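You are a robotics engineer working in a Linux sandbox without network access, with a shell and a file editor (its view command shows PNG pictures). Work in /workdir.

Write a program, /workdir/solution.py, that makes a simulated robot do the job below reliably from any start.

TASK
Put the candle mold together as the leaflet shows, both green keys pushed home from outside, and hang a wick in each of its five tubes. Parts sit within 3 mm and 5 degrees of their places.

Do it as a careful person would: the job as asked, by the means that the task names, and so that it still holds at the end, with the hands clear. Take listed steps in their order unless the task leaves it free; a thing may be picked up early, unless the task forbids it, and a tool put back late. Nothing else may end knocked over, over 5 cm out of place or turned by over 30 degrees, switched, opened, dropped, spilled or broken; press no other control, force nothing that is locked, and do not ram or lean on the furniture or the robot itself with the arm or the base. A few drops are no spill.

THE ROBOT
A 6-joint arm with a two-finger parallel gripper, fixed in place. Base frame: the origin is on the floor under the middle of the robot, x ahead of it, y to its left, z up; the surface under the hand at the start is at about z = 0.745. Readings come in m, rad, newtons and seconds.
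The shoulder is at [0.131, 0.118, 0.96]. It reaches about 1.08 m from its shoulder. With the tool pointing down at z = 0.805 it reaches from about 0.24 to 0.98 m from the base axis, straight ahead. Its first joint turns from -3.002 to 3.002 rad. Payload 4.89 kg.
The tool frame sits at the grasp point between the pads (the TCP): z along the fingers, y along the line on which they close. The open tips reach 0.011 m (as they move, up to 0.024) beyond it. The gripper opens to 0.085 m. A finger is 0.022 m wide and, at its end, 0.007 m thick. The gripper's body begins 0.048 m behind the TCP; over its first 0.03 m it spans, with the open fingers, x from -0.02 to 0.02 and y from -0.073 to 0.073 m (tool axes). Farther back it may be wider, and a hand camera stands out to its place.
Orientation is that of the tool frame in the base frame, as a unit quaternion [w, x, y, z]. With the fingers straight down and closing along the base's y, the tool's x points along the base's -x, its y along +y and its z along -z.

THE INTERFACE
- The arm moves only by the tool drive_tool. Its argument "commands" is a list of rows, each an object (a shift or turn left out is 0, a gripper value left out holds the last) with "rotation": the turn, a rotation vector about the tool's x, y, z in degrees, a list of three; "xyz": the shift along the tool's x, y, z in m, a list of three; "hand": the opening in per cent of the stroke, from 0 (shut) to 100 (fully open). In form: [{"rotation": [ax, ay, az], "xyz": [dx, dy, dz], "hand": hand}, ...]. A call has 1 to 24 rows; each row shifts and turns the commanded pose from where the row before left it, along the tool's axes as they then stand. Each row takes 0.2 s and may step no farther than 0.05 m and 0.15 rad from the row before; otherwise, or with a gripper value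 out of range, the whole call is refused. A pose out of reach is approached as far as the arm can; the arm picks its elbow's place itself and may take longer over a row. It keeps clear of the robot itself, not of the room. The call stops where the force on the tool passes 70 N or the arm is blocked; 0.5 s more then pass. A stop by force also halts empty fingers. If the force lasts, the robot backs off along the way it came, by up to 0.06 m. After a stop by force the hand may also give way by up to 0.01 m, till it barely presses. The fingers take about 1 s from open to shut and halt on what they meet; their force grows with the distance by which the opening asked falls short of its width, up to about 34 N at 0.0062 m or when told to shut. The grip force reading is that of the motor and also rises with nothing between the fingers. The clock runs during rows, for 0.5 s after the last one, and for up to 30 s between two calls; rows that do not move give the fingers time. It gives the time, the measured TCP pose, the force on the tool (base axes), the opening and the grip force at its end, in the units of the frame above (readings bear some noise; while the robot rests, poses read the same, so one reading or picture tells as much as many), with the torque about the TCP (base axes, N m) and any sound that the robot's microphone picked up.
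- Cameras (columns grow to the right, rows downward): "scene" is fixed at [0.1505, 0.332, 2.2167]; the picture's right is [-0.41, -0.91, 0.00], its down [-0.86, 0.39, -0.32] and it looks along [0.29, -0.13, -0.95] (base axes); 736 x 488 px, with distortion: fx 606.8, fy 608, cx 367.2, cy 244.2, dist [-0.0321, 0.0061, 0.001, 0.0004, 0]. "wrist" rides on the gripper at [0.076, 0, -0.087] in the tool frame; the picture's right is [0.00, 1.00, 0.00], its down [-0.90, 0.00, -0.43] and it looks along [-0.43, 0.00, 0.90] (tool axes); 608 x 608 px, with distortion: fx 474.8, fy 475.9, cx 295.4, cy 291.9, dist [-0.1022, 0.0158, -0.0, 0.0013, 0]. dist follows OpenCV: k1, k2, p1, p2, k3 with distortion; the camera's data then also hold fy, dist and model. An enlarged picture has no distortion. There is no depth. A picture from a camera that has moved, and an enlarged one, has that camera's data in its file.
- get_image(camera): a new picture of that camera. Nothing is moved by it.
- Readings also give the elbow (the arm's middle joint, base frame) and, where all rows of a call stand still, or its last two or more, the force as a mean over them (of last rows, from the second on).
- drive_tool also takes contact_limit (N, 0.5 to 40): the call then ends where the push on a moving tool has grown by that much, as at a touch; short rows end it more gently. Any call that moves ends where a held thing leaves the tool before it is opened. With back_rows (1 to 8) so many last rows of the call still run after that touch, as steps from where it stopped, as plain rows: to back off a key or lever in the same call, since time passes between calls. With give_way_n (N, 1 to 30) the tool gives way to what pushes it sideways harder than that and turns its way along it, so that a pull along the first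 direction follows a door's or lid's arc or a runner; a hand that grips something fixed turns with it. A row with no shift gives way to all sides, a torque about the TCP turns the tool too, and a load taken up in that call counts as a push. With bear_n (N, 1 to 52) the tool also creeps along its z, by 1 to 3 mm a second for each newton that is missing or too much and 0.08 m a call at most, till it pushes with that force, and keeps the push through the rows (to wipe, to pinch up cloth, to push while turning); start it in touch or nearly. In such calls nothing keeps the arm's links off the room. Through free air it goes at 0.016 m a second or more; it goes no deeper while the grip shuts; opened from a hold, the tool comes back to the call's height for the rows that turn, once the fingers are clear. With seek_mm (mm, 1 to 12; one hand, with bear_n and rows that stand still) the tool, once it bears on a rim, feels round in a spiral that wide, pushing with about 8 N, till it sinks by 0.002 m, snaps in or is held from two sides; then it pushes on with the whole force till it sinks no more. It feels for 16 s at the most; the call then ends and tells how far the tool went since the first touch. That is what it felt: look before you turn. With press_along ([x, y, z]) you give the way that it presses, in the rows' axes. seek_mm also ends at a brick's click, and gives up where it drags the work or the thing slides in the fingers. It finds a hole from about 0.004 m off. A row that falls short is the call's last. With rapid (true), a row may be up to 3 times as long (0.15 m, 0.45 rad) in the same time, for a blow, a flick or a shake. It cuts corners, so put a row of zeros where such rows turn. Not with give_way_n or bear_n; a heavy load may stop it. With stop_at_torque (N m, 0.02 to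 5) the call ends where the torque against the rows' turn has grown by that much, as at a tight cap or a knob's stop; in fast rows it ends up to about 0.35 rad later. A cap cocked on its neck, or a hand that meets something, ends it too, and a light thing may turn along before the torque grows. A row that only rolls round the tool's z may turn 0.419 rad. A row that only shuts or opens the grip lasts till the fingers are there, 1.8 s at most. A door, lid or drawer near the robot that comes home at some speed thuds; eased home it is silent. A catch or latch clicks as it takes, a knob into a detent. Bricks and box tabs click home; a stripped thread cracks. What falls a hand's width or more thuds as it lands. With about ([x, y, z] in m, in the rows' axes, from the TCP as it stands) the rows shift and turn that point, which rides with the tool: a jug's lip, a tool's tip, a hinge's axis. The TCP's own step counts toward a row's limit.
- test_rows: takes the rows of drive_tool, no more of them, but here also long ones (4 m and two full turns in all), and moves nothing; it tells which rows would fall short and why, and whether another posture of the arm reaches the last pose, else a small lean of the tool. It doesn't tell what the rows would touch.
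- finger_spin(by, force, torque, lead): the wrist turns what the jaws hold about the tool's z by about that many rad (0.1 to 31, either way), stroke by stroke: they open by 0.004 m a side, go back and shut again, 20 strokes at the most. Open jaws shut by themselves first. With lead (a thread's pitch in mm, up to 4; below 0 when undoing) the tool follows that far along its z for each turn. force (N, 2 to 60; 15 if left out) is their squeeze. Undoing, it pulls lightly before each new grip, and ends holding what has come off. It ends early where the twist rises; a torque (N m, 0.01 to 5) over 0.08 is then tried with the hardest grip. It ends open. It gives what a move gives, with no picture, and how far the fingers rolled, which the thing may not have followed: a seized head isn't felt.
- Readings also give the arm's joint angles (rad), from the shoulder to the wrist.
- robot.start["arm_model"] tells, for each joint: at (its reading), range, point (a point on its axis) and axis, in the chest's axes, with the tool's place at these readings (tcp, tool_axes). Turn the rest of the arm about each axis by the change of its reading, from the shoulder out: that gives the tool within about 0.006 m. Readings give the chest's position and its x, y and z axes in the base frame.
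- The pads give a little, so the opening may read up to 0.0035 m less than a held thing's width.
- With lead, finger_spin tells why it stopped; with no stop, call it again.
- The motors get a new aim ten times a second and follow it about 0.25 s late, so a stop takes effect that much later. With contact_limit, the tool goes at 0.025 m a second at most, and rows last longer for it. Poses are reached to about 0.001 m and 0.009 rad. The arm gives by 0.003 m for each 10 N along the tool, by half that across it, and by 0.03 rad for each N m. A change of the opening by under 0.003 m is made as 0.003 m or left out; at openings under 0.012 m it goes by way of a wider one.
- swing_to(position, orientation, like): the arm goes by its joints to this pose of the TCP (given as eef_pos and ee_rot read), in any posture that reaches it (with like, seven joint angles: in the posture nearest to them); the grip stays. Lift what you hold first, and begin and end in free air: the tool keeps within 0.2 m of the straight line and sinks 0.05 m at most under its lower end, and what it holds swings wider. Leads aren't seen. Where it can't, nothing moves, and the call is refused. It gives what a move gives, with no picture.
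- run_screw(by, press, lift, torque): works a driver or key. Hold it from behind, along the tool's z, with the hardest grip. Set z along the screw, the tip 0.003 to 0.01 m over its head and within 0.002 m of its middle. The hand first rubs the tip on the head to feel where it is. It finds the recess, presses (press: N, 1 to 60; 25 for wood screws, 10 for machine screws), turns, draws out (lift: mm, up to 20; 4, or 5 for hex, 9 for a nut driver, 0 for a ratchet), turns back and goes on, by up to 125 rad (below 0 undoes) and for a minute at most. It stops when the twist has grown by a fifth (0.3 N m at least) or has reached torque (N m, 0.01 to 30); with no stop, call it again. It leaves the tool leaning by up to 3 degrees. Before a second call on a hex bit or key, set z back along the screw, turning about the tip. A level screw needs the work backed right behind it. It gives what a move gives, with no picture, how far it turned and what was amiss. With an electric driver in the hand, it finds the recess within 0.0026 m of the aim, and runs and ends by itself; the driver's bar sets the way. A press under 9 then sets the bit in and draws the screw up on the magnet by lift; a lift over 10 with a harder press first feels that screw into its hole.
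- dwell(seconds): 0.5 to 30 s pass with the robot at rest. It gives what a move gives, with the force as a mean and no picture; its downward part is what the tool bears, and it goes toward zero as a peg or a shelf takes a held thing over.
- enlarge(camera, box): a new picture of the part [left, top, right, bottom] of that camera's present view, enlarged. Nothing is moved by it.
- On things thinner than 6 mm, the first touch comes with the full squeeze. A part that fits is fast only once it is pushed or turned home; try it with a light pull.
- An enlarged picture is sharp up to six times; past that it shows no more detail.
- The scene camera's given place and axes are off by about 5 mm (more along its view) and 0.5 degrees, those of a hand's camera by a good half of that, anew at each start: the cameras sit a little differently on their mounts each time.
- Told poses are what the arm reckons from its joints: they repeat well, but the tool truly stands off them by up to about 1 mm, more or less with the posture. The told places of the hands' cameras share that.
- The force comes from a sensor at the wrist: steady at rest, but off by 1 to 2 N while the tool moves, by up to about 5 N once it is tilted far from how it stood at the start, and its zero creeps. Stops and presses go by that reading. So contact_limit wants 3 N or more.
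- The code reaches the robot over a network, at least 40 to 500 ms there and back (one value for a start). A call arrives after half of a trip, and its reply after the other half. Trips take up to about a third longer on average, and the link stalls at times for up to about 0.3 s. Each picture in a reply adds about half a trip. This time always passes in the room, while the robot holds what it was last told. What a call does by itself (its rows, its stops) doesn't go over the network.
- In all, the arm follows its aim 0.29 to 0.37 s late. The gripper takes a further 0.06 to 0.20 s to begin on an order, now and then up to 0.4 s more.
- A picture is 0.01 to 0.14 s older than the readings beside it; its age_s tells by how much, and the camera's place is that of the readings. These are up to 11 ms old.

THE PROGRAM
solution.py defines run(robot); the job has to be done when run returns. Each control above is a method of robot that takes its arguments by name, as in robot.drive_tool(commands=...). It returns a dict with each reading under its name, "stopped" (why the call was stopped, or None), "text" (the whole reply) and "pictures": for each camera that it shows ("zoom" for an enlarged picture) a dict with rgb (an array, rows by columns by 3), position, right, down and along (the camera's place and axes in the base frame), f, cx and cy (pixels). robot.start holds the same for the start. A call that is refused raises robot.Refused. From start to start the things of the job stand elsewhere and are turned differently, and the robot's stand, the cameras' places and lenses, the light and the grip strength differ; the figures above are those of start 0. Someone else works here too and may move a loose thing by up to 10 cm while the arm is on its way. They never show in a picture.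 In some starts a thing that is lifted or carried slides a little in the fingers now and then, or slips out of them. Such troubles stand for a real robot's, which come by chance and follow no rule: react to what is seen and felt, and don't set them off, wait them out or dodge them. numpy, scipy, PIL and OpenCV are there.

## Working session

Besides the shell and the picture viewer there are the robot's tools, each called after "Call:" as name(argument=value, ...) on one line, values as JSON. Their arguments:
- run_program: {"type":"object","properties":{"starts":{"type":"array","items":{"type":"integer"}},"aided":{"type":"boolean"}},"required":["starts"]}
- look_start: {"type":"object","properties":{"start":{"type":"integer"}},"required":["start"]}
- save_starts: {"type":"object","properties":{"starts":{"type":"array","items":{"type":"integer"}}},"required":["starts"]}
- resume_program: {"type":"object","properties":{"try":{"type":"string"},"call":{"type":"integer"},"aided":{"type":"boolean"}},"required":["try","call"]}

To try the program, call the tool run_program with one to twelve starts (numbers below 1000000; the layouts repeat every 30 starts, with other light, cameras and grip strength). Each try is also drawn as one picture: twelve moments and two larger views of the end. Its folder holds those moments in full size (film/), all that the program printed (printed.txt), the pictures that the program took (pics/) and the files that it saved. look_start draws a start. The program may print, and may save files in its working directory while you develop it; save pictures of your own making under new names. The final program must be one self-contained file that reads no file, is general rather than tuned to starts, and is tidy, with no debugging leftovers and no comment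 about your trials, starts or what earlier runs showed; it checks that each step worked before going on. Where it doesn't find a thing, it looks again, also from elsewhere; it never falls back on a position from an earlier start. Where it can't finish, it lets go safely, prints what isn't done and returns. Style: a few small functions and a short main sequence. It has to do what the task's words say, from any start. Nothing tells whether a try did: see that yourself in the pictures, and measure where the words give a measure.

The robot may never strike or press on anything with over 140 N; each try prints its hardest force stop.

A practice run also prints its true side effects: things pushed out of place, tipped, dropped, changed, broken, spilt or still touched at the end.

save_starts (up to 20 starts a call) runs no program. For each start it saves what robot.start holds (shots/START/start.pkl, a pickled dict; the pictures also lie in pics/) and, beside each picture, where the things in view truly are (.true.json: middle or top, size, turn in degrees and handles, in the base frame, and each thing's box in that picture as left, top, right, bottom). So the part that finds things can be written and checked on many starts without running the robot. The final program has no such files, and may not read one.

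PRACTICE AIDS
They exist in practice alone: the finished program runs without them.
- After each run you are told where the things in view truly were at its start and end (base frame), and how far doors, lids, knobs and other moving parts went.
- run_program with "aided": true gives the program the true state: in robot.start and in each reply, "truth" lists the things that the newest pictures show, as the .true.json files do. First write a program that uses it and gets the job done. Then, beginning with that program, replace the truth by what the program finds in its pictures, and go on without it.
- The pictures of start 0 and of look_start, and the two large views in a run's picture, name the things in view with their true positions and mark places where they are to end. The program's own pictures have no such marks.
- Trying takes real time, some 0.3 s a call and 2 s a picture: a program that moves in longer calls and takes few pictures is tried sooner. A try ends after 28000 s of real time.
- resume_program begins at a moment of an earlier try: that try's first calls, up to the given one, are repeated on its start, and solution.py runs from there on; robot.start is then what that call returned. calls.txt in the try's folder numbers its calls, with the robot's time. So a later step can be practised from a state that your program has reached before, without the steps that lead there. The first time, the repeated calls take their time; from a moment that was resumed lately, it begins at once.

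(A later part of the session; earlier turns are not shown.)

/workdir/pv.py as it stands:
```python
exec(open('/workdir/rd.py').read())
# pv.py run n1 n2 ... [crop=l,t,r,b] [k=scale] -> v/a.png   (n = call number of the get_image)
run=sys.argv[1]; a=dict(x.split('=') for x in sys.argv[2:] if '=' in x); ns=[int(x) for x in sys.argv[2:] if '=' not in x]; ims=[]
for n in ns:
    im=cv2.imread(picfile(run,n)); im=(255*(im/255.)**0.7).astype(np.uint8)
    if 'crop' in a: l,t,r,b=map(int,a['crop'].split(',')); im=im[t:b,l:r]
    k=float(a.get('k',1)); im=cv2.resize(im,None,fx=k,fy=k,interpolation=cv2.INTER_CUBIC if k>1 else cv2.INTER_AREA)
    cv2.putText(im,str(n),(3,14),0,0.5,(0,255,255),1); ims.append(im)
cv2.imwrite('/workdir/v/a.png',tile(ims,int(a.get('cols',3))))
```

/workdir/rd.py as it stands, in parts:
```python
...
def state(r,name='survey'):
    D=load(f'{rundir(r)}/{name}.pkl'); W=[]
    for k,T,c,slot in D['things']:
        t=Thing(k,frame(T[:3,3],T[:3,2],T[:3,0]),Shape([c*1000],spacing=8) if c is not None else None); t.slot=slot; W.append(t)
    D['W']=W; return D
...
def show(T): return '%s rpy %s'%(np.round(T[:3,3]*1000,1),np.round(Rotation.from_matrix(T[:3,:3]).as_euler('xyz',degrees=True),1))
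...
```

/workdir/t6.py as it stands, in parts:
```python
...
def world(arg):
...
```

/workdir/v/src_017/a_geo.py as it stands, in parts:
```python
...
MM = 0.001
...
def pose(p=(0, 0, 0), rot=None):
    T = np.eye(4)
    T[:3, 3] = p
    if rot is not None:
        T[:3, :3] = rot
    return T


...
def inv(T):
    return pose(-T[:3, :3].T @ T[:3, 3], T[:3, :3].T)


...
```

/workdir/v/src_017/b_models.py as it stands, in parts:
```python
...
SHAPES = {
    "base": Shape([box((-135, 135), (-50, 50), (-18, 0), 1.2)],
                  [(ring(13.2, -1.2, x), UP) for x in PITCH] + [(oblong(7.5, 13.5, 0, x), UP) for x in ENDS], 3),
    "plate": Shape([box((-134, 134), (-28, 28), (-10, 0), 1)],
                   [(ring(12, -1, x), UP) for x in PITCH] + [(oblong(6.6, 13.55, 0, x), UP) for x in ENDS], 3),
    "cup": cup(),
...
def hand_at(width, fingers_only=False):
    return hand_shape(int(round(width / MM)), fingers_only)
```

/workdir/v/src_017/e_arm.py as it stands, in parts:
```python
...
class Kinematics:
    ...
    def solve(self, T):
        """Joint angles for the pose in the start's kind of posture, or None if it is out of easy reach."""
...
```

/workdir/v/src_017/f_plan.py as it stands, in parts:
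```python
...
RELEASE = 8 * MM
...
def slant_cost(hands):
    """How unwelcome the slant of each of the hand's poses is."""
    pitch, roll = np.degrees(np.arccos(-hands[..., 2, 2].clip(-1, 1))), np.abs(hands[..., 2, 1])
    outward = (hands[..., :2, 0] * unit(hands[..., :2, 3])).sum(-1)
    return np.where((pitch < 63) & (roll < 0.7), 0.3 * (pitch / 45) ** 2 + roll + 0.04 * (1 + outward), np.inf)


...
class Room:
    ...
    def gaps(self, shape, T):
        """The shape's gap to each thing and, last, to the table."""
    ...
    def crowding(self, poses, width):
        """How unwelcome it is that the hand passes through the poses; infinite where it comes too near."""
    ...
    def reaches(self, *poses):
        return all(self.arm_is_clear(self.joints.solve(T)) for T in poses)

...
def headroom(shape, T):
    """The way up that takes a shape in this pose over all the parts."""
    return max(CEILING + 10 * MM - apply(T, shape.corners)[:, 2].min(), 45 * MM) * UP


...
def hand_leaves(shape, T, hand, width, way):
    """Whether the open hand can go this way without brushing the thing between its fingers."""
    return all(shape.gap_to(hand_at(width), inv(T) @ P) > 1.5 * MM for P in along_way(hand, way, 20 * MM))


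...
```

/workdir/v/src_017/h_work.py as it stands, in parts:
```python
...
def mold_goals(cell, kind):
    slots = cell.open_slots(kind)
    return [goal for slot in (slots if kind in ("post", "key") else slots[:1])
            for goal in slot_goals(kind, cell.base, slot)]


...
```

```bash
cd /workdir && export OMP_NUM_THREADS=1 OPENBLAS_NUM_THREADS=1 && cat > x1.py <<'E'
exec(open('/workdir/t6.py').read().split("if __name__")[0])
cell=world('017_start5:trouble2'); D=state('017_start5','trouble2')
kind,T=D['held']; G=inv(T); print(show(G), D['grip'])
room=cell.room()
for goal in mold_goals(cell,'key'):
    hand=goal.T@G; w=D['grip']
    print(show(hand), slant_cost(hand[None]), room.crowding([hand],w), room.crowding([hand],w+RELEASE), room.reaches(hand), room.reaches(pose(goal.entry+headroom(SHAPES['key'],goal.T))@hand))
    print([ (t.kind,round(g/MM,1)) for (p,t),g in zip(room.items,room.gaps(hand_at(w+RELEASE),hand)) if g<0.01], room.joints.solve(hand))
    print(hand_leaves(SHAPES['key'], goal.T, hand, w + RELEASE, [headroom(SHAPES['key'],goal.T)]))
E
python3 x1.py; grep -v "^    " runs/017_start5/log.txt | grep -B12 -A12 "TROUBLE the post\|TROUBLE a key"
```

```text
[-18.6   0.2  31.1] rpy [180. -14.   0.] 0.014
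[367.2 484.9 883.8] rpy [180. -14.  53.] [0.11] 0.1936956998169627 0.17653008936879733 False True
[('post', np.float64(1.7)), ('plate', np.float64(5.6))] None
True
  held post [0.2 0.2 0.1] [-0.   0.5  0. ] score 1.37
  anchor base [-0.1 -0.1  0. ] 0.00 deg 105 0.93
  home: short by 12.1 F [-0.1  0.2  0.8] stopped
  held post [0.2 0.2 0.1] [-0.   0.5  0. ] score 1.37
  anchor base [0.2 0.2 0. ] 0.00 deg 105 0.93
  home: short by 10.5 F [-0.5 -0.6  0.3] stopped
  held post [0.2 0.2 0.1] [-0.   0.5  0. ] score 1.37
  anchor base [ 0.1 -0.2  0. ] 0.00 deg 105 0.93
  home: short by 10.7 F [-0.9  0.4  0.9] stopped
  held post [0.2 0.2 0.1] [-0.   0.5 -0. ] score 1.37
  anchor base [-0.3  0.1  0. ] 0.00 deg 105 0.93
  home: short by 10.7 F [ 0.  -0.5  0.5] stopped
TROUBLE the post does not go in [646s #195]
  held post [0.2 0.2 0.1] [-0.   0.6 -0. ] score 1.38
  held post [ 0.1  0.2 -0.1] [ 0.   0.8 -0. ] score 1.34
  held post [0.2 0.2 0.1] [-0.   0.7 -0. ] score 1.29
  home: short by 0.2 F [-0.5  0.8  0.5] stopped
  track post [0.6 0.8 0. ] 0.0 deg, score 1.35
  set down post [394, 326, 807] tilt 0 slot None [-243.  -116.5   -6. ] 0.0 deg [681s #206]
  tactic 1 2 0.5 False [683s #207]
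plan post [394, 326, 807] tilt 0 slot None cost -0.02 tip [ 0.  0. 57.] slant 0 way 1 [683s #207]
  track post [-0.1 -0.3  0. ] 0.1 deg, score 1.32
  track post [0.6 0.3 0. ] 0.0 deg, score 1.34
  gripped 36.0 of 36.0, off 0.2 -0.3
  held post [0.5 0.3 0.3] [0.  0.2 0. ] score 1.30
--
  anchor base [ 0.7 -0.1  0. ] 0.00 deg 133 0.94
  anchor base [-0.6  0.2  0. ] 0.00 deg 96 0.92
  inspect cup 0 1.20 [0.2 0.7]
  inspect cup 1 1.15 [0.4 0.3]
  inspect cup 2 1.07 [ 0.6 -0.4]
  inspect cup 3 1.02 [-0.2 -0.1]
  inspect cup 4 1.07 [0.8 0.1]
  inspect plate 0 1.43 [-0.3 -0.6]
  tactic 2 2 0.5 False [861s #259]
plan key [143, 665, 754] tilt 0 slot None cost 0.29 tip [-13.7   0.    3.5] slant 0 way 1 [864s #259]
  track key [0.3 0.1 0. ] 0.3 deg, score 1.42
  track key [-0.4 -0.1  0. ] 0.2 deg, score 0.08
TROUBLE a key is not where it was [878s #264]
search [0.1 0.7 0.8] {'key': 1} [882s #265]
  found key [102, 713, 755] tilt 0 slot None [904s #273]
  tactic 2 2 0.5 False [904s #273]
plan key [594, 252, 755] tilt 0 slot None cost 0.36 tip [-13.7   0.    3.5] slant 0 way 1 [906s #273]
  track key [0.1 0.6 0. ] 0.4 deg, score 1.42
  track key [-0.5  0.4  0. ] 0.1 deg, score 1.41
  gripped 14.1 of 14.0, off -0.3 -0.1
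  held key [ 0.3  0.4 -0.2] [0.  1.2 0. ] score 1.38
  held key [ 0.3  0.5 -0.2] [-0.   1.3  0. ] score 1.42
  anchor base [-0.3  0.4  0. ] 0.00 deg 59 0.88
  held key [ 0.3  0.4 -0.2] [-0.   1.4 -0. ] score 1.43
  anchor base [0. 0. 0.] 0.00 deg 0 0.00
```

```bash
cd /workdir && grep -v "^    " runs/017_start18/log.txt | tail -62 | cut -c1-170
```

```text
  held cup [0.3 0.2 0.4] [0.  0.5 0. ] score 1.30
  held cup [0.2 0.2 0.3] [-0.  -0.1 -0. ] score 1.31
  anchor base [-0.  -0.2  0. ] 0.03 deg 335 0.86
  held cup [0.3 0.1 0.4] [0. 0. 0.] score 1.30
  anchor base [0.3 0.4 0. ] 0.06 deg 202 0.96
  home: short by -0.4 F [-0.2  0.6  0. ] 
  track cup [-0.2 -0.1  0. ] 0.0 deg, score 1.37
  set down cup [662, 102, 763] tilt 0 slot None [36.   0.2 -8. ] 0.0 deg [526s #130]
  tactic 1 48 0.5 False [528s #131]
  tactic 1 48 0.9 False [535s #131]
  tactic 1 12 1.2 False [553s #131]
  tactic 1 48 3 False [642s #131]
  tactic 1 12 3 False [662s #131]
  tactic 0 0 1.6 False [683s #131]
  tactic 0 0 3 False [683s #131]
  tactic 1 12 5 True [683s #131]
TROUBLE no cup can be taken [702s #131]
  tactic 1 48 0.5 False [702s #131]
  tactic 1 48 0.9 False [707s #131]
  tactic 1 12 1.2 False [719s #131]
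  tactic 1 48 3 False [792s #131]
  tactic 1 12 3 False [811s #131]
  tactic 0 0 1.6 False [829s #131]
  tactic 0 0 3 False [829s #131]
  tactic 1 12 5 True [829s #131]
TROUBLE no cup can be taken [846s #131]
  tactic 1 48 0.5 False [846s #131]
  tactic 1 48 0.9 False [851s #131]
  tactic 1 12 1.2 False [861s #131]
  tactic 1 48 3 False [938s #131]
  tactic 1 12 3 False [959s #131]
  tactic 0 0 1.6 False [979s #131]
  tactic 0 0 3 False [979s #131]
  tactic 1 12 5 True [979s #131]
TROUBLE no cup can be taken [1012s #131]
  tactic 1 48 0.5 False [1012s #131]
  tactic 1 48 0.9 False [1024s #131]
  tactic 1 12 1.2 False [1045s #131]
  tactic 1 48 3 False [1133s #131]
  tactic 1 12 3 False [1155s #131]
  tactic 0 0 1.6 False [1175s #131]
  tactic 0 0 3 False [1175s #131]
  tactic 1 12 5 True [1175s #131]
TROUBLE no cup can be taken [1193s #131]
  tactic 1 48 0.5 False [1193s #131]
  tactic 1 48 0.9 False [1198s #131]
  tactic 1 12 1.2 False [1209s #131]
  tactic 1 48 3 False [1348s #131]
  tactic 1 12 3 False [1368s #131]
  tactic 0 0 1.6 False [1389s #131]
  tactic 0 0 3 False [1389s #131]
  tactic 1 12 5 True [1389s #131]
TROUBLE no cup can be taken [1411s #131]
  tactic 1 48 0.5 False [1411s #131]
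  tactic 1 48 0.9 False [1416s #131]
  tactic 1 12 1.2 False [1428s #131]
  tactic 1 48 3 False [1503s #131]
  tactic 1 12 3 False [1524s #131]
  tactic 0 0 1.6 False [1545s #131]
  tactic 0 0 3 False [1545s #131]
  tactic 1 12 5 True [1545s #131]
TROUBLE no cup can be taken [1565s #131]
```

```bash
cd /workdir && export OMP_NUM_THREADS=1 OPENBLAS_NUM_THREADS=1 && grep "found\|TROUBLE\|^plan\|search" runs/017_start18/log.txt | head -40| cut -c1-150; python3 top.py 017_start18:trouble1; grep -n "post" runs/017_start5/log.txt | sed -n 1,12p; awk '/^plan post/{c++} c==2' runs/017_start5/log.txt | head -64 | cut -c1-170
```

```text
  found tube [637, 483, 810] tilt 0 slot None [121s #41]
  found tube [770, 320, 814] tilt 0 slot None [121s #41]
  found tube [770, 471, 814] tilt 0 slot None [121s #41]
  found tube [719, 262, 810] tilt 0 slot None [121s #41]
  found tube [593, 242, 810] tilt 0 slot None [121s #41]
  found post [557, 403, 807] tilt 0 slot None [126s #41]
  found cup [646, 361, 766] tilt 0 slot None [135s #41]
  found cup [696, 447, 765] tilt 0 slot None [135s #41]
  found cup [690, 370, 765] tilt 0 slot None [135s #41]
  found cup [713, 312, 765] tilt 0 slot None [135s #41]
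  found cup [556, 462, 754] tilt 0 slot None [135s #41]
  found key [533, 346, 755] tilt 0 slot None [138s #41]
  found plate [704, -256, 771] tilt 0 slot None [142s #41]
  found post [500, -297, 756] tilt 90 slot None [148s #41]
  found key [620, -243, 767] tilt 0 slot None [152s #41]
  found wick [784, -265, 820] tilt 0 slot None [184s #41]
  found wick [796, -166, 819] tilt 0 slot None [184s #41]
  found wick [778, -315, 820] tilt 0 slot None [184s #41]
  found wick [790, -216, 820] tilt 0 slot None [184s #41]
  found wick [772, -365, 820] tilt 0 slot None [184s #41]
plan cup [646, 361, 766] tilt 0 slot None cost 0.06 tip [ 0.   0.  10.3] slant 0 way 1 [194s #41]
plan cup [696, 447, 765] tilt 0 slot None cost 0.18 tip [ 0.   0.  10.3] slant 0 way 1 [272s #60]
plan cup [690, 370, 765] tilt 0 slot None cost 0.11 tip [ 0.   0.  10.3] slant 0 way 1 [330s #79]
TROUBLE a cup is not where it was [344s #84]
search [0.7 0.4 0.8] {'cup': 1} [346s #85]
  found cup [780, 383, 765] tilt 0 slot None [368s #93]
plan cup [713, 312, 765] tilt 0 slot None cost 0.67 tip [-0.4  0.  11.8] slant 15 way 1 [390s #93]
plan cup [556, 462, 754] tilt 0 slot None cost 0.87 tip [ 5.8  0.  11.7] slant 15 way 1 [470s #112]
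TROUBLE no cup can be taken [702s #131]
TROUBLE no cup can be taken [846s #131]
TROUBLE no cup can be taken [1012s #131]
TROUBLE no cup can be taken [1193s #131]
TROUBLE no cup can be taken [1411s #131]
TROUBLE no cup can be taken [1565s #131]
017_start18:trouble1 cup [780, 383, 765] tilt 0 slot None [780.2 382.8 757.2] rpy [  0.  -0. -59.] zmin 12.0
47:  found post [112, 821, 824] tilt 0 slot None [114s #37]
55:  found post [672, 281, 825] tilt 0 slot None [132s #37]
236:plan post [112, 821, 824] tilt 0 slot None cost -0.01 tip [ 0.  0. 57.] slant 0 way 1 [499s #138]
241:  track post [-0.9  0.   0. ] 0.2 deg, score 1.34
244:  track post [-0.6  0.   0. ] 0.2 deg, score 1.41
250:  held post [-0.2  0.3 -0.2] [-0.   0.3 -0. ] score 1.41
253:  held post [-0.2  0.3 -0.2] [ 0.   0.2 -0. ] score 1.38
257:  held post [-0.2  0.4 -0.2] [-0.   0.3 -0. ] score 1.35
265:  track post [0.  0.2 0. ] 0.2 deg, score 1.36
266:  set down post [512, 677, 813] tilt 0 slot None [108.2   0.1   0. ] 0.2 deg [551s #157]
269:plan post [672, 281, 825] tilt 0 slot None cost 0.01 tip [ 0.  0. 57.] slant 0 way 1 [553s #158]
274:  track post [0.4 0.2 0. ] 0.2 deg, score 1.41
plan post [672, 281, 825] tilt 0 slot None cost 0.01 tip [ 0.  0. 57.] slant 0 way 1 [553s #158]
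    grip 48.0 -> 48.0 F [-0.1  0.6  0. ] 
    drive 24  off [-1.8 -0.2  0.4] 0.47 F [-0.1  0.3  0.3] 
    drive 3  off [-1.6 -0.1  0.2] 0.50 F [ 0.2  0.9 -0.4] 
    look #162
  track post [0.4 0.2 0. ] 0.2 deg, score 1.41
    drive 9  off [-0.4 -0.1 -0. ] 0.26 F [-0.7  0.4  0. ] 
    look #164
  track post [ 0.  -0.6  0. ] 0.2 deg, score 1.44
    drive 8 {'contact_limit': 6} off [ 0.6  0.4 -0.2] 0.27 F [ 0.2 -0.1 -0.3] 
    grip 26.0 -> 36.0 F [0.3 0.  0.4] 
  gripped 36.0 of 36.0, off 0.0 -0.2
    drive 18  off [0.4 0.2 0.3] 0.27 F [-0.6 -0.5 -1.3] 
    look #168
  held post [0.2 0.3 0.1] [-0.   0.4 -0. ] score 1.41
    drive 24  off [-0.  -0.4  0.3] 0.10 F [ 0.  -0.6 -0.8] 
    drive 3  off [ 0.2 -0.5  0.1] 0.18 F [-0.3 -0.7 -0.9] 
    look #171
  held post [0.2 0.1 0.1] [-0.   0.7  0. ] score 1.32
  anchor base [ 0.7 -0.8  0. ] 0.00 deg 152 0.94
    drive 10  off [ 0.2 -0.3  0.5] 0.23 F [-0.6  0.5 -0.5] 
    look #173
  held post [0.2 0.1 0.1] [-0.   0.4 -0. ] score 1.35
  anchor base [-0.3  0.6  0. ] 0.00 deg 105 0.93
    drive 3  off [0.7 0.2 0. ] 0.15 F [-0.2 -0.1  0.5] 
    drive 16 {'contact_limit': 6} off [ 0.6  0.  15.2] 0.16 F [-1.2 -0.2  0.6] stopped in row 8: the force on the tool changed by as much as was aske
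  home: short by 10.2 F [-1.2 -0.2  0.6] stopped
    drive 4  off [-0.7  0.2 -0.4] 0.21 F [-0.2  0.2 -0.9] 
    look #177
  held post [0.2 0.1 0.1] [-0.   0.5  0. ] score 1.37
  anchor base [ 0.2 -0.2  0. ] 0.00 deg 105 0.93
    drive 3  off [-0.6  0.3  0. ] 0.35 F [-1.3  0.   0. ] 
    drive 16 {'contact_limit': 6} off [-0.4  0.5 15.3] 0.32 F [-0.7  0.4 -0.7] stopped in row 8: the force on the tool changed by as much as was aske
  home: short by 10.3 F [-0.7  0.4 -0.7] stopped
    drive 4  off [ 0.5  0.4 -0.2] 0.27 F [-1.1 -0.5 -0.3] 
    look #181
  held post [0.2 0.2 0.1] [-0.   0.5  0. ] score 1.37
  anchor base [-0.1 -0.1  0. ] 0.00 deg 105 0.93
    drive 3  off [ 0.2 -0.3  0.2] 0.25 F [-0.9  0.   0.7] 
    drive 16 {'contact_limit': 6} off [ 0.1 -0.4 17.1] 0.25 F [-0.1  0.2  0.8] stopped in row 7: the force on the tool changed by as much as was aske
  home: short by 12.1 F [-0.1  0.2  0.8] stopped
    drive 4  off [ 0.2 -0.1 -0.5] 0.31 F [-0.7  0.1 -0.3] 
    look #185
  held post [0.2 0.2 0.1] [-0.   0.5  0. ] score 1.37
  anchor base [0.2 0.2 0. ] 0.00 deg 105 0.93
    drive 3  off [-0.4 -0.1  0.4] 0.32 F [-0.6 -0.1 -0.7] 
    drive 16 {'contact_limit': 6} off [ 0.4  0.  15.5] 0.29 F [-0.5 -0.6  0.3] stopped in row 8: the force on the tool changed by as much as was aske
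  home: short by 10.5 F [-0.5 -0.6  0.3] stopped
    drive 4  off [-0.3  0.5  0.3] 0.39 F [-0.9  0.1 -1.1] 
    look #189
  held post [0.2 0.2 0.1] [-0.   0.5  0. ] score 1.37
  anchor base [ 0.1 -0.2  0. ] 0.00 deg 105 0.93
    drive 3  off [0.3 0.2 0.9] 0.39 F [-0.4  0.   0.1] 
    drive 16 {'contact_limit': 6} off [ 0.5  0.3 15.7] 0.39 F [-0.9  0.4  0.9] stopped in row 8: the force on the tool changed by as much as was aske
  home: short by 10.7 F [-0.9  0.4  0.9] stopped
    drive 4  off [-0.6  0.1 -0.1] 0.29 F [ 0.   0.5 -0.6] 
    look #193
  held post [0.2 0.2 0.1] [-0.   0.5 -0. ] score 1.37
  anchor base [-0.3  0.1  0. ] 0.00 deg 105 0.93
    drive 3  off [ 0.1 -0.5  0. ] 0.30 F [-0.4  0.5 -1.2] 
    drive 16 {'contact_limit': 6} off [-0.4 -0.3 15.7] 0.30 F [ 0.  -0.5  0.5] stopped in row 7: the force on the tool changed by as much as was aske
  home: short by 10.7 F [ 0.  -0.5  0.5] stopped
TROUBLE the post does not go in [646s #195]
    drive 13  off [-0.3  0.   0.6] 0.11 F [-0.9  0.8 -0.8] 
```

View /workdir/v/a.png

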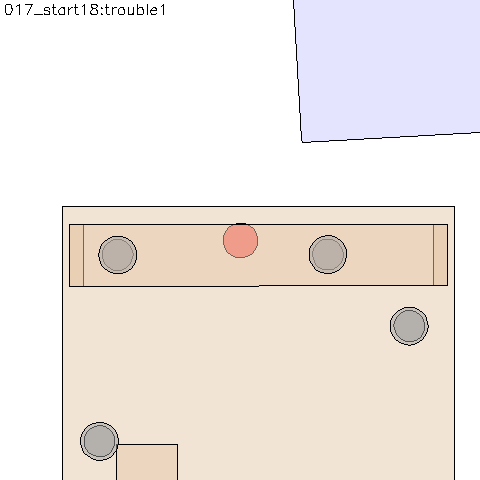

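```bash
cd /workdir && export OMP_NUM_THREADS=1 OPENBLAS_NUM_THREADS=1 && python3 pv.py 017_start5 164 173 214 216 k=0.8 cols=2;  awk '/^plan post/{c++} c==3' runs/017_start5/log.txt | head -34 | cut -c1-150; awk '/^plan tube/{c++} c>=5' runs/017_start8/log.txt | grep -v "^    "| head -70 | cut -c1-150
```

```text
plan post [394, 326, 807] tilt 0 slot None cost -0.02 tip [ 0.  0. 57.] slant 0 way 1 [683s #207]
    grip 48.0 -> 48.0 F [-0.6 -0.6 -0.6] 
    drive 7  off [ 0.1 -0.3  0. ] 0.17 F [-1.2  0.1  0.4] 
    look #210
  track post [-0.1 -0.3  0. ] 0.1 deg, score 1.32
    drive 10  off [-0.4  0.2  0.2] 0.14 F [0.4 0.6 0.2] 
    look #212
  track post [0.6 0.3 0. ] 0.0 deg, score 1.34
    drive 9 {'contact_limit': 6} off [ 0.2  0.  -0.3] 0.11 F [-0.4 -0.5  0.2] 
    grip 26.0 -> 36.0 F [-0.6 -0.5  0.7] 
  gripped 36.0 of 36.0, off 0.2 -0.3
    drive 20  off [ 0.1 -0.3 -0.7] 0.11 F [-0.5 -0.1 -0.6] 
    look #216
  held post [0.5 0.3 0.3] [0.  0.2 0. ] score 1.30
    drive 9  off [ 0.1  0.5 -0.6] 0.18 F [ 0.1  0.2 -0.6] 
    look #218
  held post [0.5 0.3 0.3] [-0.   0.2 -0. ] score 1.32
  anchor base [ 0.1 -0.5  0. ] 0.00 deg 151 0.95
    drive 10  off [ 0.1 -0.  -0.5] 0.21 F [ 0.4  0.4 -0.2] 
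    look #220
  held post [0.3 0.3 0.2] [-0.   0.3 -0. ] score 1.37
  anchor base [-0.   0.2  0. ] 0.00 deg 106 0.93
    drive 3  off [ 0.6 -0.2 -1.3] 0.19 F [0.1 0.4 0.2] 
    drive 15 {'contact_limit': 6} off [0.7 0.2 5.2] 0.19 F [-0.6  0.7  0.9] stopped in row 14: the force on the tool changed by as much as was ask
  home: short by 0.2 F [-0.6  0.7  0.9] stopped
    grip 44.0 -> 44.7 F [-0.6  0.4  0.2] 
    drive 8  off [0.1 0.2 0.1] 0.00 F [-0.3  1.1 -0.3] 
    look #225
  track post [0.7 0.4 0. ] 0.5 deg, score 1.39
  set down post [383, 504, 813] tilt 0 slot None [-107.2   -0.3    0. ] 0.5 deg [733s #225]
    drive 6  off [-0.  -0.1 -0. ] 0.00 F [-0.7  0.3  0.4] 
    drive 20  off [-0.8  0.3 -0.9] 0.66 F [-0.2 -0.1  1.3] 
    look #228
    drive 15  off [0.1 0.7 0. ] 0.24 F [-1.   0.  -0.5] 
plan tube [353, 804, 815] tilt 0 slot None cost 0.24 tip [-3.  0. 97.] slant 0 way 1 [1774s #468]
  track tube [ 0.6 -0.2  0. ] 0.0 deg, score 1.36
  track tube [ 0.5 -0.2  0. ] 0.0 deg, score 1.20
  gripped 24.9 of 27.0, off 0.5 0.2
  held tube [-0.1 -0.6  0. ] [ 0.  -0.1  0. ] score 0.84
  held tube [-0.1 -0.5  0. ] [ 0.  -0.2 -0. ] score 0.89
  anchor base [-0.1  0.4  0. ] 0.00 deg 66 0.89
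  held tube [ 0.  -0.5  0. ] [ 0.  -0.1 -0. ] score 0.93
  anchor base [-0.1 -0.2  0. ] 0.00 deg 65 0.89
  home: short by 12.3 F [-0.1  0.3  0.2] stopped
  held tube [ 0.2 -0.5  0. ] [-0.   0.1 -0. ] score 0.93
  anchor base [-0.1  0.3  0. ] 0.00 deg 65 0.89
  home: short by 12.6 F [ 0.4  0.4 -0.2] stopped
  held tube [ 0.4 -0.4  0. ] [-0.   0.5  0. ] score 0.93
  anchor base [-0. -0.  0.] 0.00 deg 65 0.89
  home: short by 11.8 F [0.  0.5 0.8] stopped
  held tube [ 0.7 -0.3 -0. ] [-0.   0.8 -0. ] score 0.92
  anchor base [ 0.3 -0.4  0. ] 0.00 deg 64 0.89
  home: short by 12.0 F [0.3 0.5 0.6] stopped
  held tube [ 0.8 -0.3 -0.1] [-0.   1.2  0. ] score 0.92
  anchor base [-0.1 -0.   0. ] 0.00 deg 63 0.89
  home: short by 12.0 F [ 0.4 -0.2 -0.5] stopped
  held tube [ 1.  -0.2 -0.1] [0.  1.4 0. ] score 0.93
  anchor base [0.2 0.5 0. ] 0.00 deg 62 0.89
  home: short by 12.1 F [ 0.2  0.  -0.5] stopped
TROUBLE the tube does not go in [2012s #503]
  held tube [ 0.9 -0.2 -0.1] [0.  1.4 0. ] score 0.88
  held tube [ 1.2 -0.4 -0.2] [-0.   1.7 -0. ] score 0.81
  anchor tube tray [0.6 0.8 0. ] 0.02 deg 373 0.76
  held tube [ 0.1  0.1 -0. ] [-0.   0.1 -0. ] score 0.78
  anchor tube tray [0.4 0.4 0. ] 0.09 deg 332 0.62
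  home: short by 0.7 F [-0.2  0.6  0.3] stopped
  track tube [ 0.2 -0.2  0. ] 0.0 deg, score 1.22
  set down tube [425, 734, 814] tilt 0 slot None [237.7  86.7  -2. ] 0.0 deg [2068s #515]
  tactic 1 72 0.5 False [2068s #515]
plan tube [425, 734, 814] tilt 0 slot None cost 0.32 tip [ 0.  0. 97.] slant 0 way 1 [2069s #515]
  track tube [-0.7 -0.4  0. ] 0.0 deg, score 1.36
  track tube [0.6 0.3 0. ] 0.0 deg, score 1.26
  gripped 26.8 of 27.0, off 1.1 0.2
  held tube [ 1.7 -0.6 -0.2] [-0.   2.2 -0. ] score 0.84
  held tube [0.  0.1 0. ] [0. 0. 0.] score 0.86
  anchor base [-0.1 -0.4  0. ] 0.00 deg 61 0.88
  held tube [0.1 0.1 0. ] [-0.  0. -0.] score 0.89
  anchor base [-0.1  0.2  0. ] 0.00 deg 59 0.88
  home: short by 11.1 F [0.6 0.  0. ] stopped
  held tube [ 0.1  0.2 -0. ] [-0.   0.2  0. ] score 0.90
  anchor base [ 0.2 -0.1  0. ] 0.00 deg 60 0.88
  home: short by 11.8 F [-0.1  0.5  0. ] stopped
  held tube [ 0.4  0.2 -0.1] [0.  0.5 0. ] score 0.90
  anchor base [-0.3 -0.1  0. ] 0.00 deg 59 0.88
  home: short by 11.4 F [0.2 0.4 0.3] stopped
  held tube [ 0.5  0.2 -0.1] [0.  0.7 0. ] score 0.91
  anchor base [ 0.  -0.2  0. ] 0.00 deg 59 0.88
  home: short by 11.5 F [0.1 0.5 0. ] stopped
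  held tube [ 0.7  0.2 -0.1] [-0.  1. -0.] score 0.89
  anchor base [0.3 0.4 0. ] 0.00 deg 59 0.88
  home: short by 10.9 F [0.2 0.1 1. ] stopped
  held tube [ 1.2  0.3 -0.3] [-0.   1.7 -0. ] score 0.91
  anchor base [ 0.1 -0.3  0. ] 0.00 deg 58 0.88
  home: short by 11.2 F [ 0.7  1.  -0.5] stopped
TROUBLE the tube does not go in [2304s #550]
  held tube [-0.4  0.   0. ] [-0.  -0.5 -0. ] score 0.90
  held tube [-0.4 -0.  -0. ] [-0.  -0.4 -0. ] score 0.85
  anchor tube tray [ 0.6 -0.5  0. ] 0.43 deg 553 0.26
  anchor tube tray [ 2.  -2.8  0. ] 0.90 deg 553 0.32
  held tube [-0.4 -0.  -0. ] [-0.  -0.4  0. ] score 0.96
locate tube tray 0 0.85 True [2330s #556]
  anchor tube tray [ 0.1 -0.1  0. ] 0.02 deg 655 0.83
  held tube [-0.4 -0.  -0. ] [ 0.  -0.4  0. ] score 0.85
  anchor tube tray [ 1.4 -0.1  0. ] 0.01 deg 548 0.71Traceback (most recent call last):
  File "/workdir/pv.py", line 5, in <module>
    im=cv2.imread(picfile(run,n)); im=(255*(im/255.)**0.7).astype(np.uint8)
                  ~~~~~~~^^^^^^^
  File "<string>", line 35, in picfile
KeyError: 213
```

View /workdir/v/a.png

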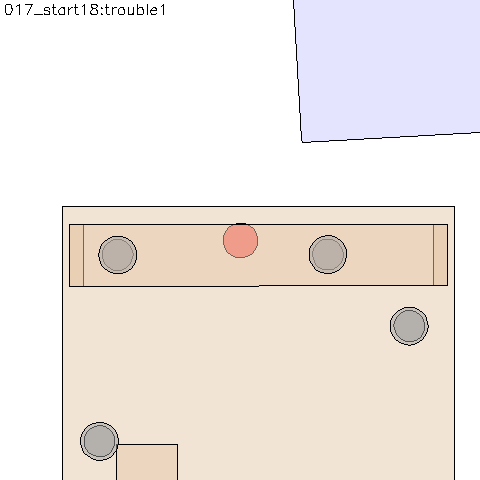

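```bash
cd /workdir && export OMP_NUM_THREADS=1 OPENBLAS_NUM_THREADS=1 && python3 pv.py 017_start5 164 173 212 220 k=0.8 cols=2; cp v/a.png v/b.png; grep "plan cup\|set down cup\|TROUBLE\|inspect cup\|gripped\|home" runs/017_start8/log.txt | head -60 | cut -c1-120; grep "look #" runs/017_start8/log.txt | sed -n '/#4[6-9][0-9]/p' | tr -d '\n' | sed 's/look//g'
```

```text
plan cup [345, 640, 767] tilt 0 slot None cost 0.33 tip [ 0.   0.  11.8] slant 0 way 1 [262s #45]
  gripped 14.7 of 25.0, off 0.7 0.2
TROUBLE the fingers did not close on the cup [314s #54]
plan cup [232, 754, 766] tilt 0 slot None cost 0.43 tip [ 0.   0.  10.3] slant 0 way 1 [346s #64]
  gripped 18.5 of 25.0, off -0.3 -0.1
  home: short by -1.4 F [0.3 0.7 0.3] stopped
  set down cup [481, 416, 763] tilt 0 slot None [-72.7   0.8  -8. ] 0.0 deg [404s #82]
plan cup [211, 585, 756] tilt 0 slot None cost 0.45 tip [-3.7  0.  11.1] slant 15 way 1 [411s #83]
  gripped 18.0 of 25.0, off 0.5 0.0
  home: short by -0.2 F [ 0.   1.6 -0.1] stopped
  set down cup [485, 453, 763] tilt 0 slot None [-35.8  -0.   -8. ] 0.0 deg [476s #103]
plan cup [345, 640, 766] tilt 0 slot None cost 0.30 tip [-3.7  0.  11.1] slant 15 way 1 [489s #104]
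  gripped 18.5 of 25.0, off 0.5 -0.1
  home: short by 3.9 F [0.6 1.9 0. ] stopped
  set down cup [490, 491, 763] tilt 0 slot None [ 1.7 -0.6 -8. ] 0.0 deg [546s #122]
plan cup [255, 802, 766] tilt 0 slot None cost 0.70 tip [-6.   0.  10.3] slant 0 way 1 [558s #123]
  gripped 18.5 of 25.0, off -0.4 0.3
  home: short by -0.5 F [0.2 0.4 0.5] stopped
  set down cup [492, 524, 763] tilt 0 slot None [35.3  0.6 -8. ] 0.0 deg [614s #141]
  gripped 36.1 of 36.0, off -0.1 0.9
TROUBLE the hand was stopped: stopped in row 16: the held thing left the tool; the commanded pose is now the measured on
plan cup [167, 684, 758] tilt 90 slot None cost 0.64 tip [-2.1  0.  11.1] slant 45 way 1 [683s #160]
  gripped 14.3 of 25.0, off -0.4 0.4
TROUBLE the fingers did not close on the cup [705s #168]
plan cup [169, 688, 757] tilt 90 slot None cost 0.67 tip [-2.1  0.  11.1] slant 45 way 1 [733s #177]
  gripped 18.5 of 25.0, off 0.5 -0.0
  home: short by -1.7 F [ 0.4 -2.6  0.6] stopped
  set down cup [177, 529, 753] tilt 0 slot None [ 10.5 314.3 -18. ] 0.0 deg [800s #195]
plan cup [177, 529, 753] tilt 0 slot None cost 0.06 tip [ 0.   0.  10.3] slant 0 way 1 [803s #196]
  gripped 18.5 of 25.0, off -0.3 -0.3
TROUBLE the hand was stopped: stopped in row 18: the held thing left the tool; the commanded pose is now the measured on
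plan cup [99, 659, 758] tilt 90 slot None cost 0.66 tip [-2.1  0.  11.1] slant 45 way 1 [855s #212]
  gripped 18.5 of 25.0, off -0.3 -0.0
  home: short by -0.4 F [-0.3  2.9  0.4] stopped
  set down cup [515, 194, 753] tilt 0 slot None [-291.   -54.4  -18. ] 0.0 deg [925s #231]
plan cup [515, 194, 753] tilt 0 slot None cost 0.06 tip [ 0.   0.  10.3] slant 0 way 1 [929s #232]
  gripped 18.5 of 25.0, off -0.9 -0.0
  home: short by 7.5 F [-0.2  0.3  0.5] stopped
  home: short by 0.8 F [0.3 0.1 0.2] stopped
  set down cup [495, 559, 763] tilt 0 slot None [70.8  0.2 -8. ] 0.0 deg [1021s #254]
  inspect cup 0 0.91 [-0.3 -0.1]
  inspect cup 1 0.98 [-0.3  0.7]
  inspect cup 2 0.91 [ 0.9 -0.7]
  inspect cup 3 0.92 [-0.  -0.1]
  inspect cup 4 0.95 [-0.3 -0.2]
  gripped 36.1 of 36.0, off -0.2 -0.2
  home: short by -0.5 F [ 0.4 -0.2  0.2] stopped
  gripped 12.1 of 12.0, off 0.1 0.3
  home: short by -0.6 F [2.  2.5 0.7] stopped
  inspect cup 0 0.86 [-0.2  0. ]
  inspect cup 1 0.93 [-0.5  0.4]
  inspect cup 2 0.88 [ 1.  -0.8]
  inspect cup 3 0.91 [ 0.  -0.3]
  inspect cup 4 0.95 [-0.5 -0.4]
  gripped 56.8 of 57.2, off -1.2 0.4
  home: short by 1.0 F [-0.3 -0.7  0.5] stopped
  inspect cup 0 0.91 [-0.6  0.1]
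  inspect cup 1 0.93 [-0.4  0.3]
  inspect cup 2 0.78 [ 0.4 -1.2]
  inspect cup 3 0.92 [ 0.1 -0.5]
     #460     #462     #468     #471     #473     #477     #479     #481     #485     #489     #493     #497
```

View /workdir/v/b.png

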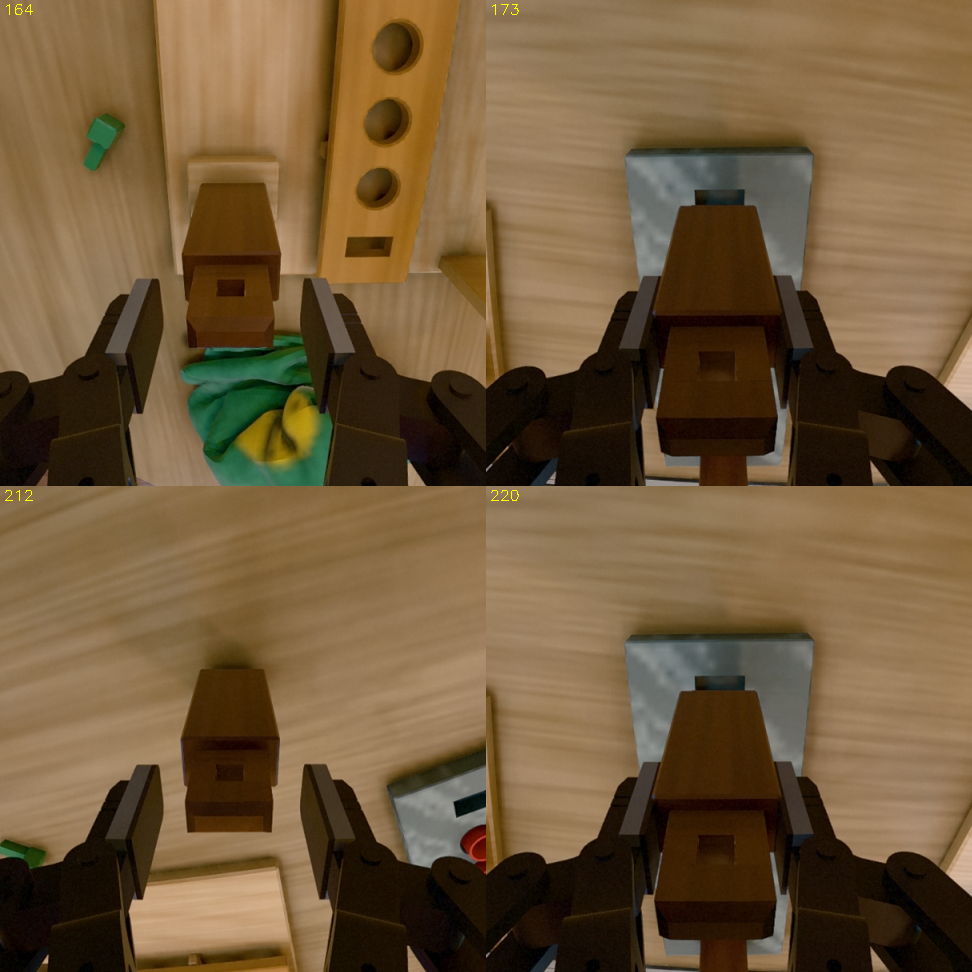

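```bash
cd /workdir && export OMP_NUM_THREADS=1 OPENBLAS_NUM_THREADS=1 && awk '/#196\]/{c=1} c' runs/017_start8/log.txt | grep -v "drive\|grip " | head -75 | cut -c1-100 | tr '\n' '|' | sed 's/  */ /g'
```

```text
 tactic 1 48 0.5 False [803s #196]|plan cup [177, 529, 753] tilt 0 slot None cost 0.06 tip [ 0. 0. 10.3] slant 0 way 1 [803s #196]| look #199| track cup [0.2 0.2 0. ] 0.0 deg, score 1.14| look #201| track cup [ 0.3 -0. 0. ] 0.0 deg, score 1.40| gripped 18.5 of 25.0, off -0.3 -0.3|TROUBLE the hand was stopped: stopped in row 18: the held thing left the tool; the commanded pose is|search [0.2 0.5 0.8] {'cup': 1} [828s #204]| look #206| look #208| look #210| look #212| found cup [99, 659, 758] tilt 90 slot None [850s #212]| tactic 1 48 0.5 False [850s #212]| tactic 1 48 0.9 False [850s #212]| tactic 1 12 1.2 False [854s #212]|plan cup [99, 659, 758] tilt 90 slot None cost 0.66 tip [-2.1 0. 11.1] slant 45 way 1 [855s #212]| look #215| track cup [0. 1.5 0. ] 0.3 deg, score 1.19| look #217| track cup [-0.1 -0.3 0. ] 0.0 deg, score 1.24| gripped 18.5 of 25.0, off -0.3 -0.0| look #221| held cup [ 0.3 -0.5 0.1] [ 0. 0.7 -0. ] score 1.33| look #224| held cup [ 0.2 -0.7 0.1] [-0. 0.3 -0. ] score 1.43| look #226| held cup [ 0.1 -0.5 0.1] [0. 0.2 0. ] score 1.43| home: short by -0.4 F [-0.3 2.9 0.4] stopped| look #231| track cup [-1.1 -1.2 0. ] 0.0 deg, score 1.17| set down cup [515, 194, 753] tilt 0 slot None [-291. -54.4 -18. ] 0.0 deg [925s #231]| tactic 1 48 0.5 False [928s #232]|plan cup [515, 194, 753] tilt 0 slot None cost 0.06 tip [ 0. 0. 10.3] slant 0 way 1 [929s #232]| look #235| track cup [0.2 1.1 0. ] 0.0 deg, score 1.04| look #237| track cup [-0.5 -0.4 0. ] 0.0 deg, score 1.11| gripped 18.5 of 25.0, off -0.9 -0.0| look #241| held cup [-0.3 -0.4 -0.1] [ 0. -1.4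 -0. ] score 1.00| look #243| held cup [-0.4 -0.5 -0.1] [ 0. -2.2 0. ] score 1.10| anchor base [-0.2 0.5 0. ] 0.04 deg 217 0.96| look #245| held cup [-0.1 -0.5 -0. ] [ 0. -0.7 -0. ] score 1.06| anchor base [ 0.3 -0.2 0. ] 0.00 deg 120 0.92| home: short by 7.5 F [-0.2 0.3 0.5] stopped| look #249| held cup [-0.2 -0.5 -0. ] [ 0. -1.3 0. ] score 1.06| anchor base [-0.1 -0.2 0. ] 0.00 deg 118 0.90| home: short by 0.8 F [0.3 0.1 0.2] stopped| look #254| track cup [-0.3 -1.1 0. ] 0.0 deg, score 1.00| set down cup [495, 559, 763] tilt 0 slot None [70.8 0.2 -8. ] 0.0 deg [1021s #254]| look #257| look #259| anchor base [-0.7 0.3 0. ] 0.03 deg 316 0.90| anchor base [0.1 0.2 0. ] 0.04 deg 295 0.96| inspect cup 0 0.91 [-0.3 -0.1]| inspect cup 1 0.98 [-0.3 0.7]| inspect cup 2 0.91 [ 0.9 -0.7]| inspect cup 3 0.92 [-0. -0.1]| inspect cup 4 0.95 [-0.3 -0.2]| tactic 2 4 0.5 False [1032s #259]|plan post [607, 313, 820] tilt 0 slot None cost -0.00 tip [ 0. 0. 57.] slant 0 way 1 [1032s #259]| look #262| track post [ 0.6 -0.1 0. ] 1.8 deg, score 1.17| look #264| track post [ 0.5 -0. 0. ] 0.1 deg, score 1.26| gripped 36.1 of 36.0, off -0.2 -0.2| look #268| held post [ 0.6 -0.1 1.2] [-0. 0.6 0. ] score 1.34| look #270|
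```

```bash
cd /workdir && export OMP_NUM_THREADS=1 OPENBLAS_NUM_THREADS=1 && python3 pv.py 017_start8 201 217 221 226 237 241 254 257 259 crop=150,150,450,450 k=1.1 cols=3
```

```text
(no output)
```

View /workdir/v/a.png

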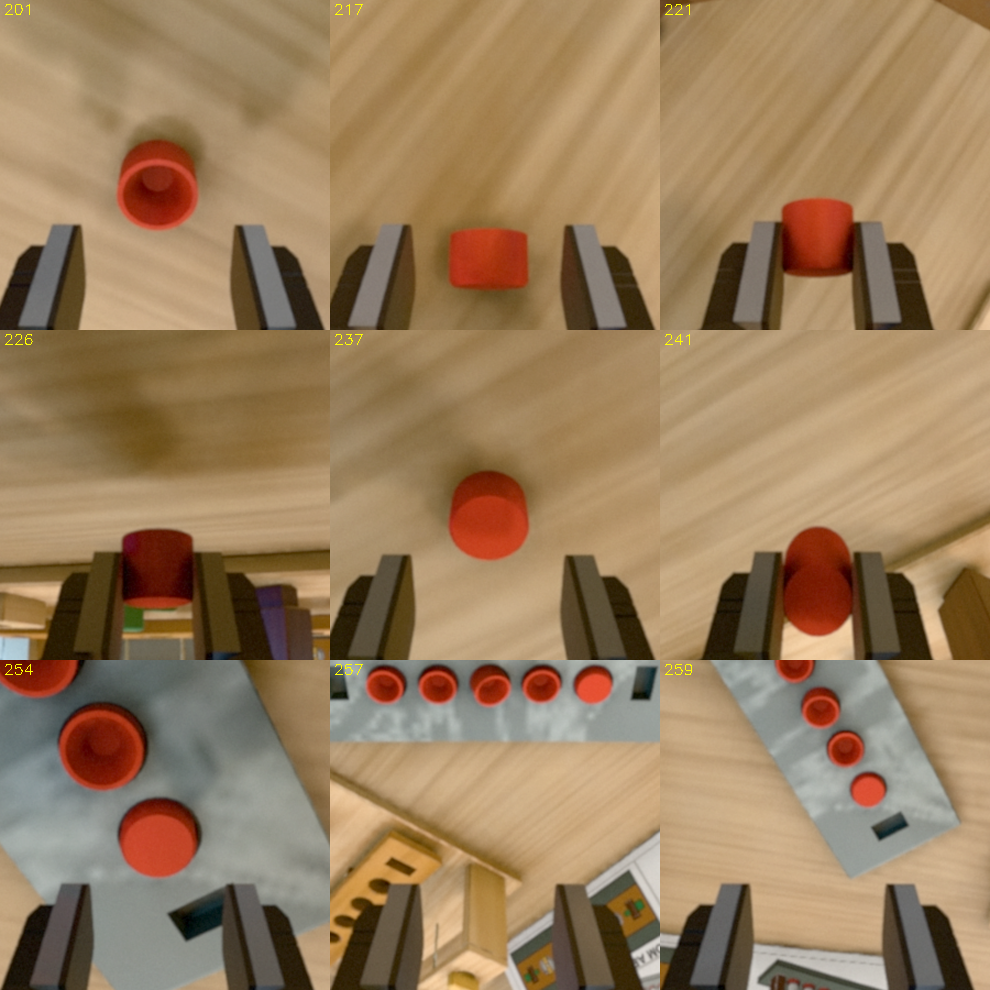

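```bash
cd /workdir && for s in 7 8 16; do grep -B12 -A14 "TROUBLE the fingers did not" runs/017_start$s/log.txt | grep "plan\|track\|grip\|found\|TROUBLE\|contact" | cut -c1-130; echo; done; sed -n 50,56p runs/017_start8/calls.txt | cut -c1-300; grep -h "gripped .* of 25" runs/017_*/log.txt | awk '{print $2}' | sort -n | uniq -c | tr '\n' ' '; echo;  grep -h "gripped .* of 25" runs/016_*/log.txt | awk '{print $2}' | sort -n | uniq -c | tr '\n' ' '
```

```text
    grip 37.0 -> 37.2 F [ 0.5 -0.7  0.1] 
  track cup [0.3 0.9 0. ] 0.0 deg, score 1.16
  track cup [0.8 0.6 0. ] 0.0 deg, score 1.30
    drive 9 {'contact_limit': 6} off [0.1 0.9 0.1] 0.32 F [0.6 0.1 0.4] 
    grip 15.0 -> 15.2 F [0.9 0.  3.1] 
  gripped 15.2 of 25.0, off -0.9 0.1
    grip 37.0 -> 37.2 F [0.5 0.1 0.5] 
TROUBLE the fingers did not close on the cup [309s #46]
  found cup [580, 466, 766] tilt 0 slot None [340s #55]
plan cup [523, 417, 767] tilt 0 slot None cost 0.06 tip [ 0.   0.  10.3] slant 0 way 1 [341s #55]
    grip 37.0 -> 37.2 F [ 0.7 -0.5  0.8] 

plan cup [345, 640, 767] tilt 0 slot None cost 0.33 tip [ 0.   0.  11.8] slant 0 way 1 [262s #45]
    grip 37.0 -> 37.6 F [0.3 0.8 0.3] 
  track cup [0.3 0.8 0. ] 0.0 deg, score 1.12
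    drive 9 {'contact_limit': 6} off [-0.5 -0.5  0.2] 0.10 F [0.3 0.5 0.2] 
    grip 15.0 -> 14.7 F [ 0.3 -0.2  3.2] 
  gripped 14.7 of 25.0, off 0.7 0.2
    grip 37.0 -> 36.7 F [0.1 0.7 0.3] 
TROUBLE the fingers did not close on the cup [314s #54]
  found cup [345, 640, 766] tilt 0 slot None [344s #64]
plan cup [232, 754, 766] tilt 0 slot None cost 0.43 tip [ 0.   0.  10.3] slant 0 way 1 [346s #64]
plan cup [167, 684, 758] tilt 90 slot None cost 0.64 tip [-2.1  0.  11.1] slant 45 way 1 [683s #160]
    grip 37.0 -> 37.6 F [ 0.3  0.2 -0.2] 
  track cup [-2.7 -2.2  0. ] 0.1 deg, score 1.19
    drive 9 {'contact_limit': 6} off [-0.6 -0.1 -0. ] 0.27 F [-0.2  3.  -1. ] 
    grip 15.0 -> 14.3 F [ 0.   2.6 -1. ] 
  gripped 14.3 of 25.0, off -0.4 0.4
    grip 37.0 -> 37.6 F [ 0.   2.7 -0.9] 
TROUBLE the fingers did not close on the cup [705s #168]
  found cup [169, 688, 757] tilt 90 slot None [731s #177]

    grip 37.0 -> 37.2 F [ 0.1  0.4 -0.4] 
  track cup [ 0.2 -0.6  0. ] 0.0 deg, score 1.20
  track cup [-0.1 -0.2  0. ] 0.0 deg, score 1.38
    drive 8 {'contact_limit': 6} off [0.1 0.5 0.1] 0.39 F [ 0.   0.2 -0.1] 
    grip 15.0 -> 15.2 F [-0.4  0.5  5.3] stopped in row 2: the held thing left the tool; the commanded pose is now the measured on
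    grip 15.0 -> 15.2 F [-0.4  0.5  1. ] 
  gripped 15.2 of 25.0, off 0.3 0.2
    grip 37.0 -> 37.2 F [0.  0.5 0. ] 
TROUBLE the fingers did not close on the cup [573s #124]
  found cup [653, 349, 767] tilt 0 slot None [595s #133]
plan cup [653, 349, 767] tilt 0 slot None cost 0.75 tip [-6.   0.  11.8] slant 0 way 1 [607s #133]
    grip 37.0 -> 37.2 F [0.  0.1 0. ] 
  track cup [-0.  -0.2  0. ] 0.0 deg, score 1.19
  track cup [-0.3 -0.1  0. ] 0.0 deg, score 1.40
    drive 8 {'contact_limit': 6} off [ 0.3  0.2 -0.5] 0.38 F [0.4 0.3 0.3] 
    grip 15.0 -> 15.2 F [1.1 0.3 2.7] 
  gripped 15.2 of 25.0, off 0.3 -0.5
    grip 37.0 -> 37.2 F [0.  0.3 0. ] 
TROUBLE the fingers did not close on the cup [634s #141]
  found cup [654, 351, 766] tilt 0 slot None [668s #150]
plan cup [654, 351, 766] tilt 0 slot None cost 0.64 tip [-6.6  0.  11.9] slant 15 way 1 [677s #150]

50 126.2 s drive_tool
51 126.2 s get_image
52 128.7 s drive_tool
53 130.3 s drive_tool
54 132.2 s drive_tool
55 136.6 s drive_tool
56 142.1 s drive_tool
      1 14.3       1 14.7       3 15.2       4 17.9       4 18.0       3 18.1       5 18.2       4 18.3       3 18.4      13 18.5       3 18.6       5 18.7       1 18.8       2 18.9       2 19.1       9 19.2       3 19.4       4 19.5       3 19.6       1 19.8 
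      1 21.1       1 21.2       5 21.6       1 21.9      10 22.0       6 22.1      19 22.3      12 22.4       7 22.5       1 22.8       3 22.9       1 24.8 
```

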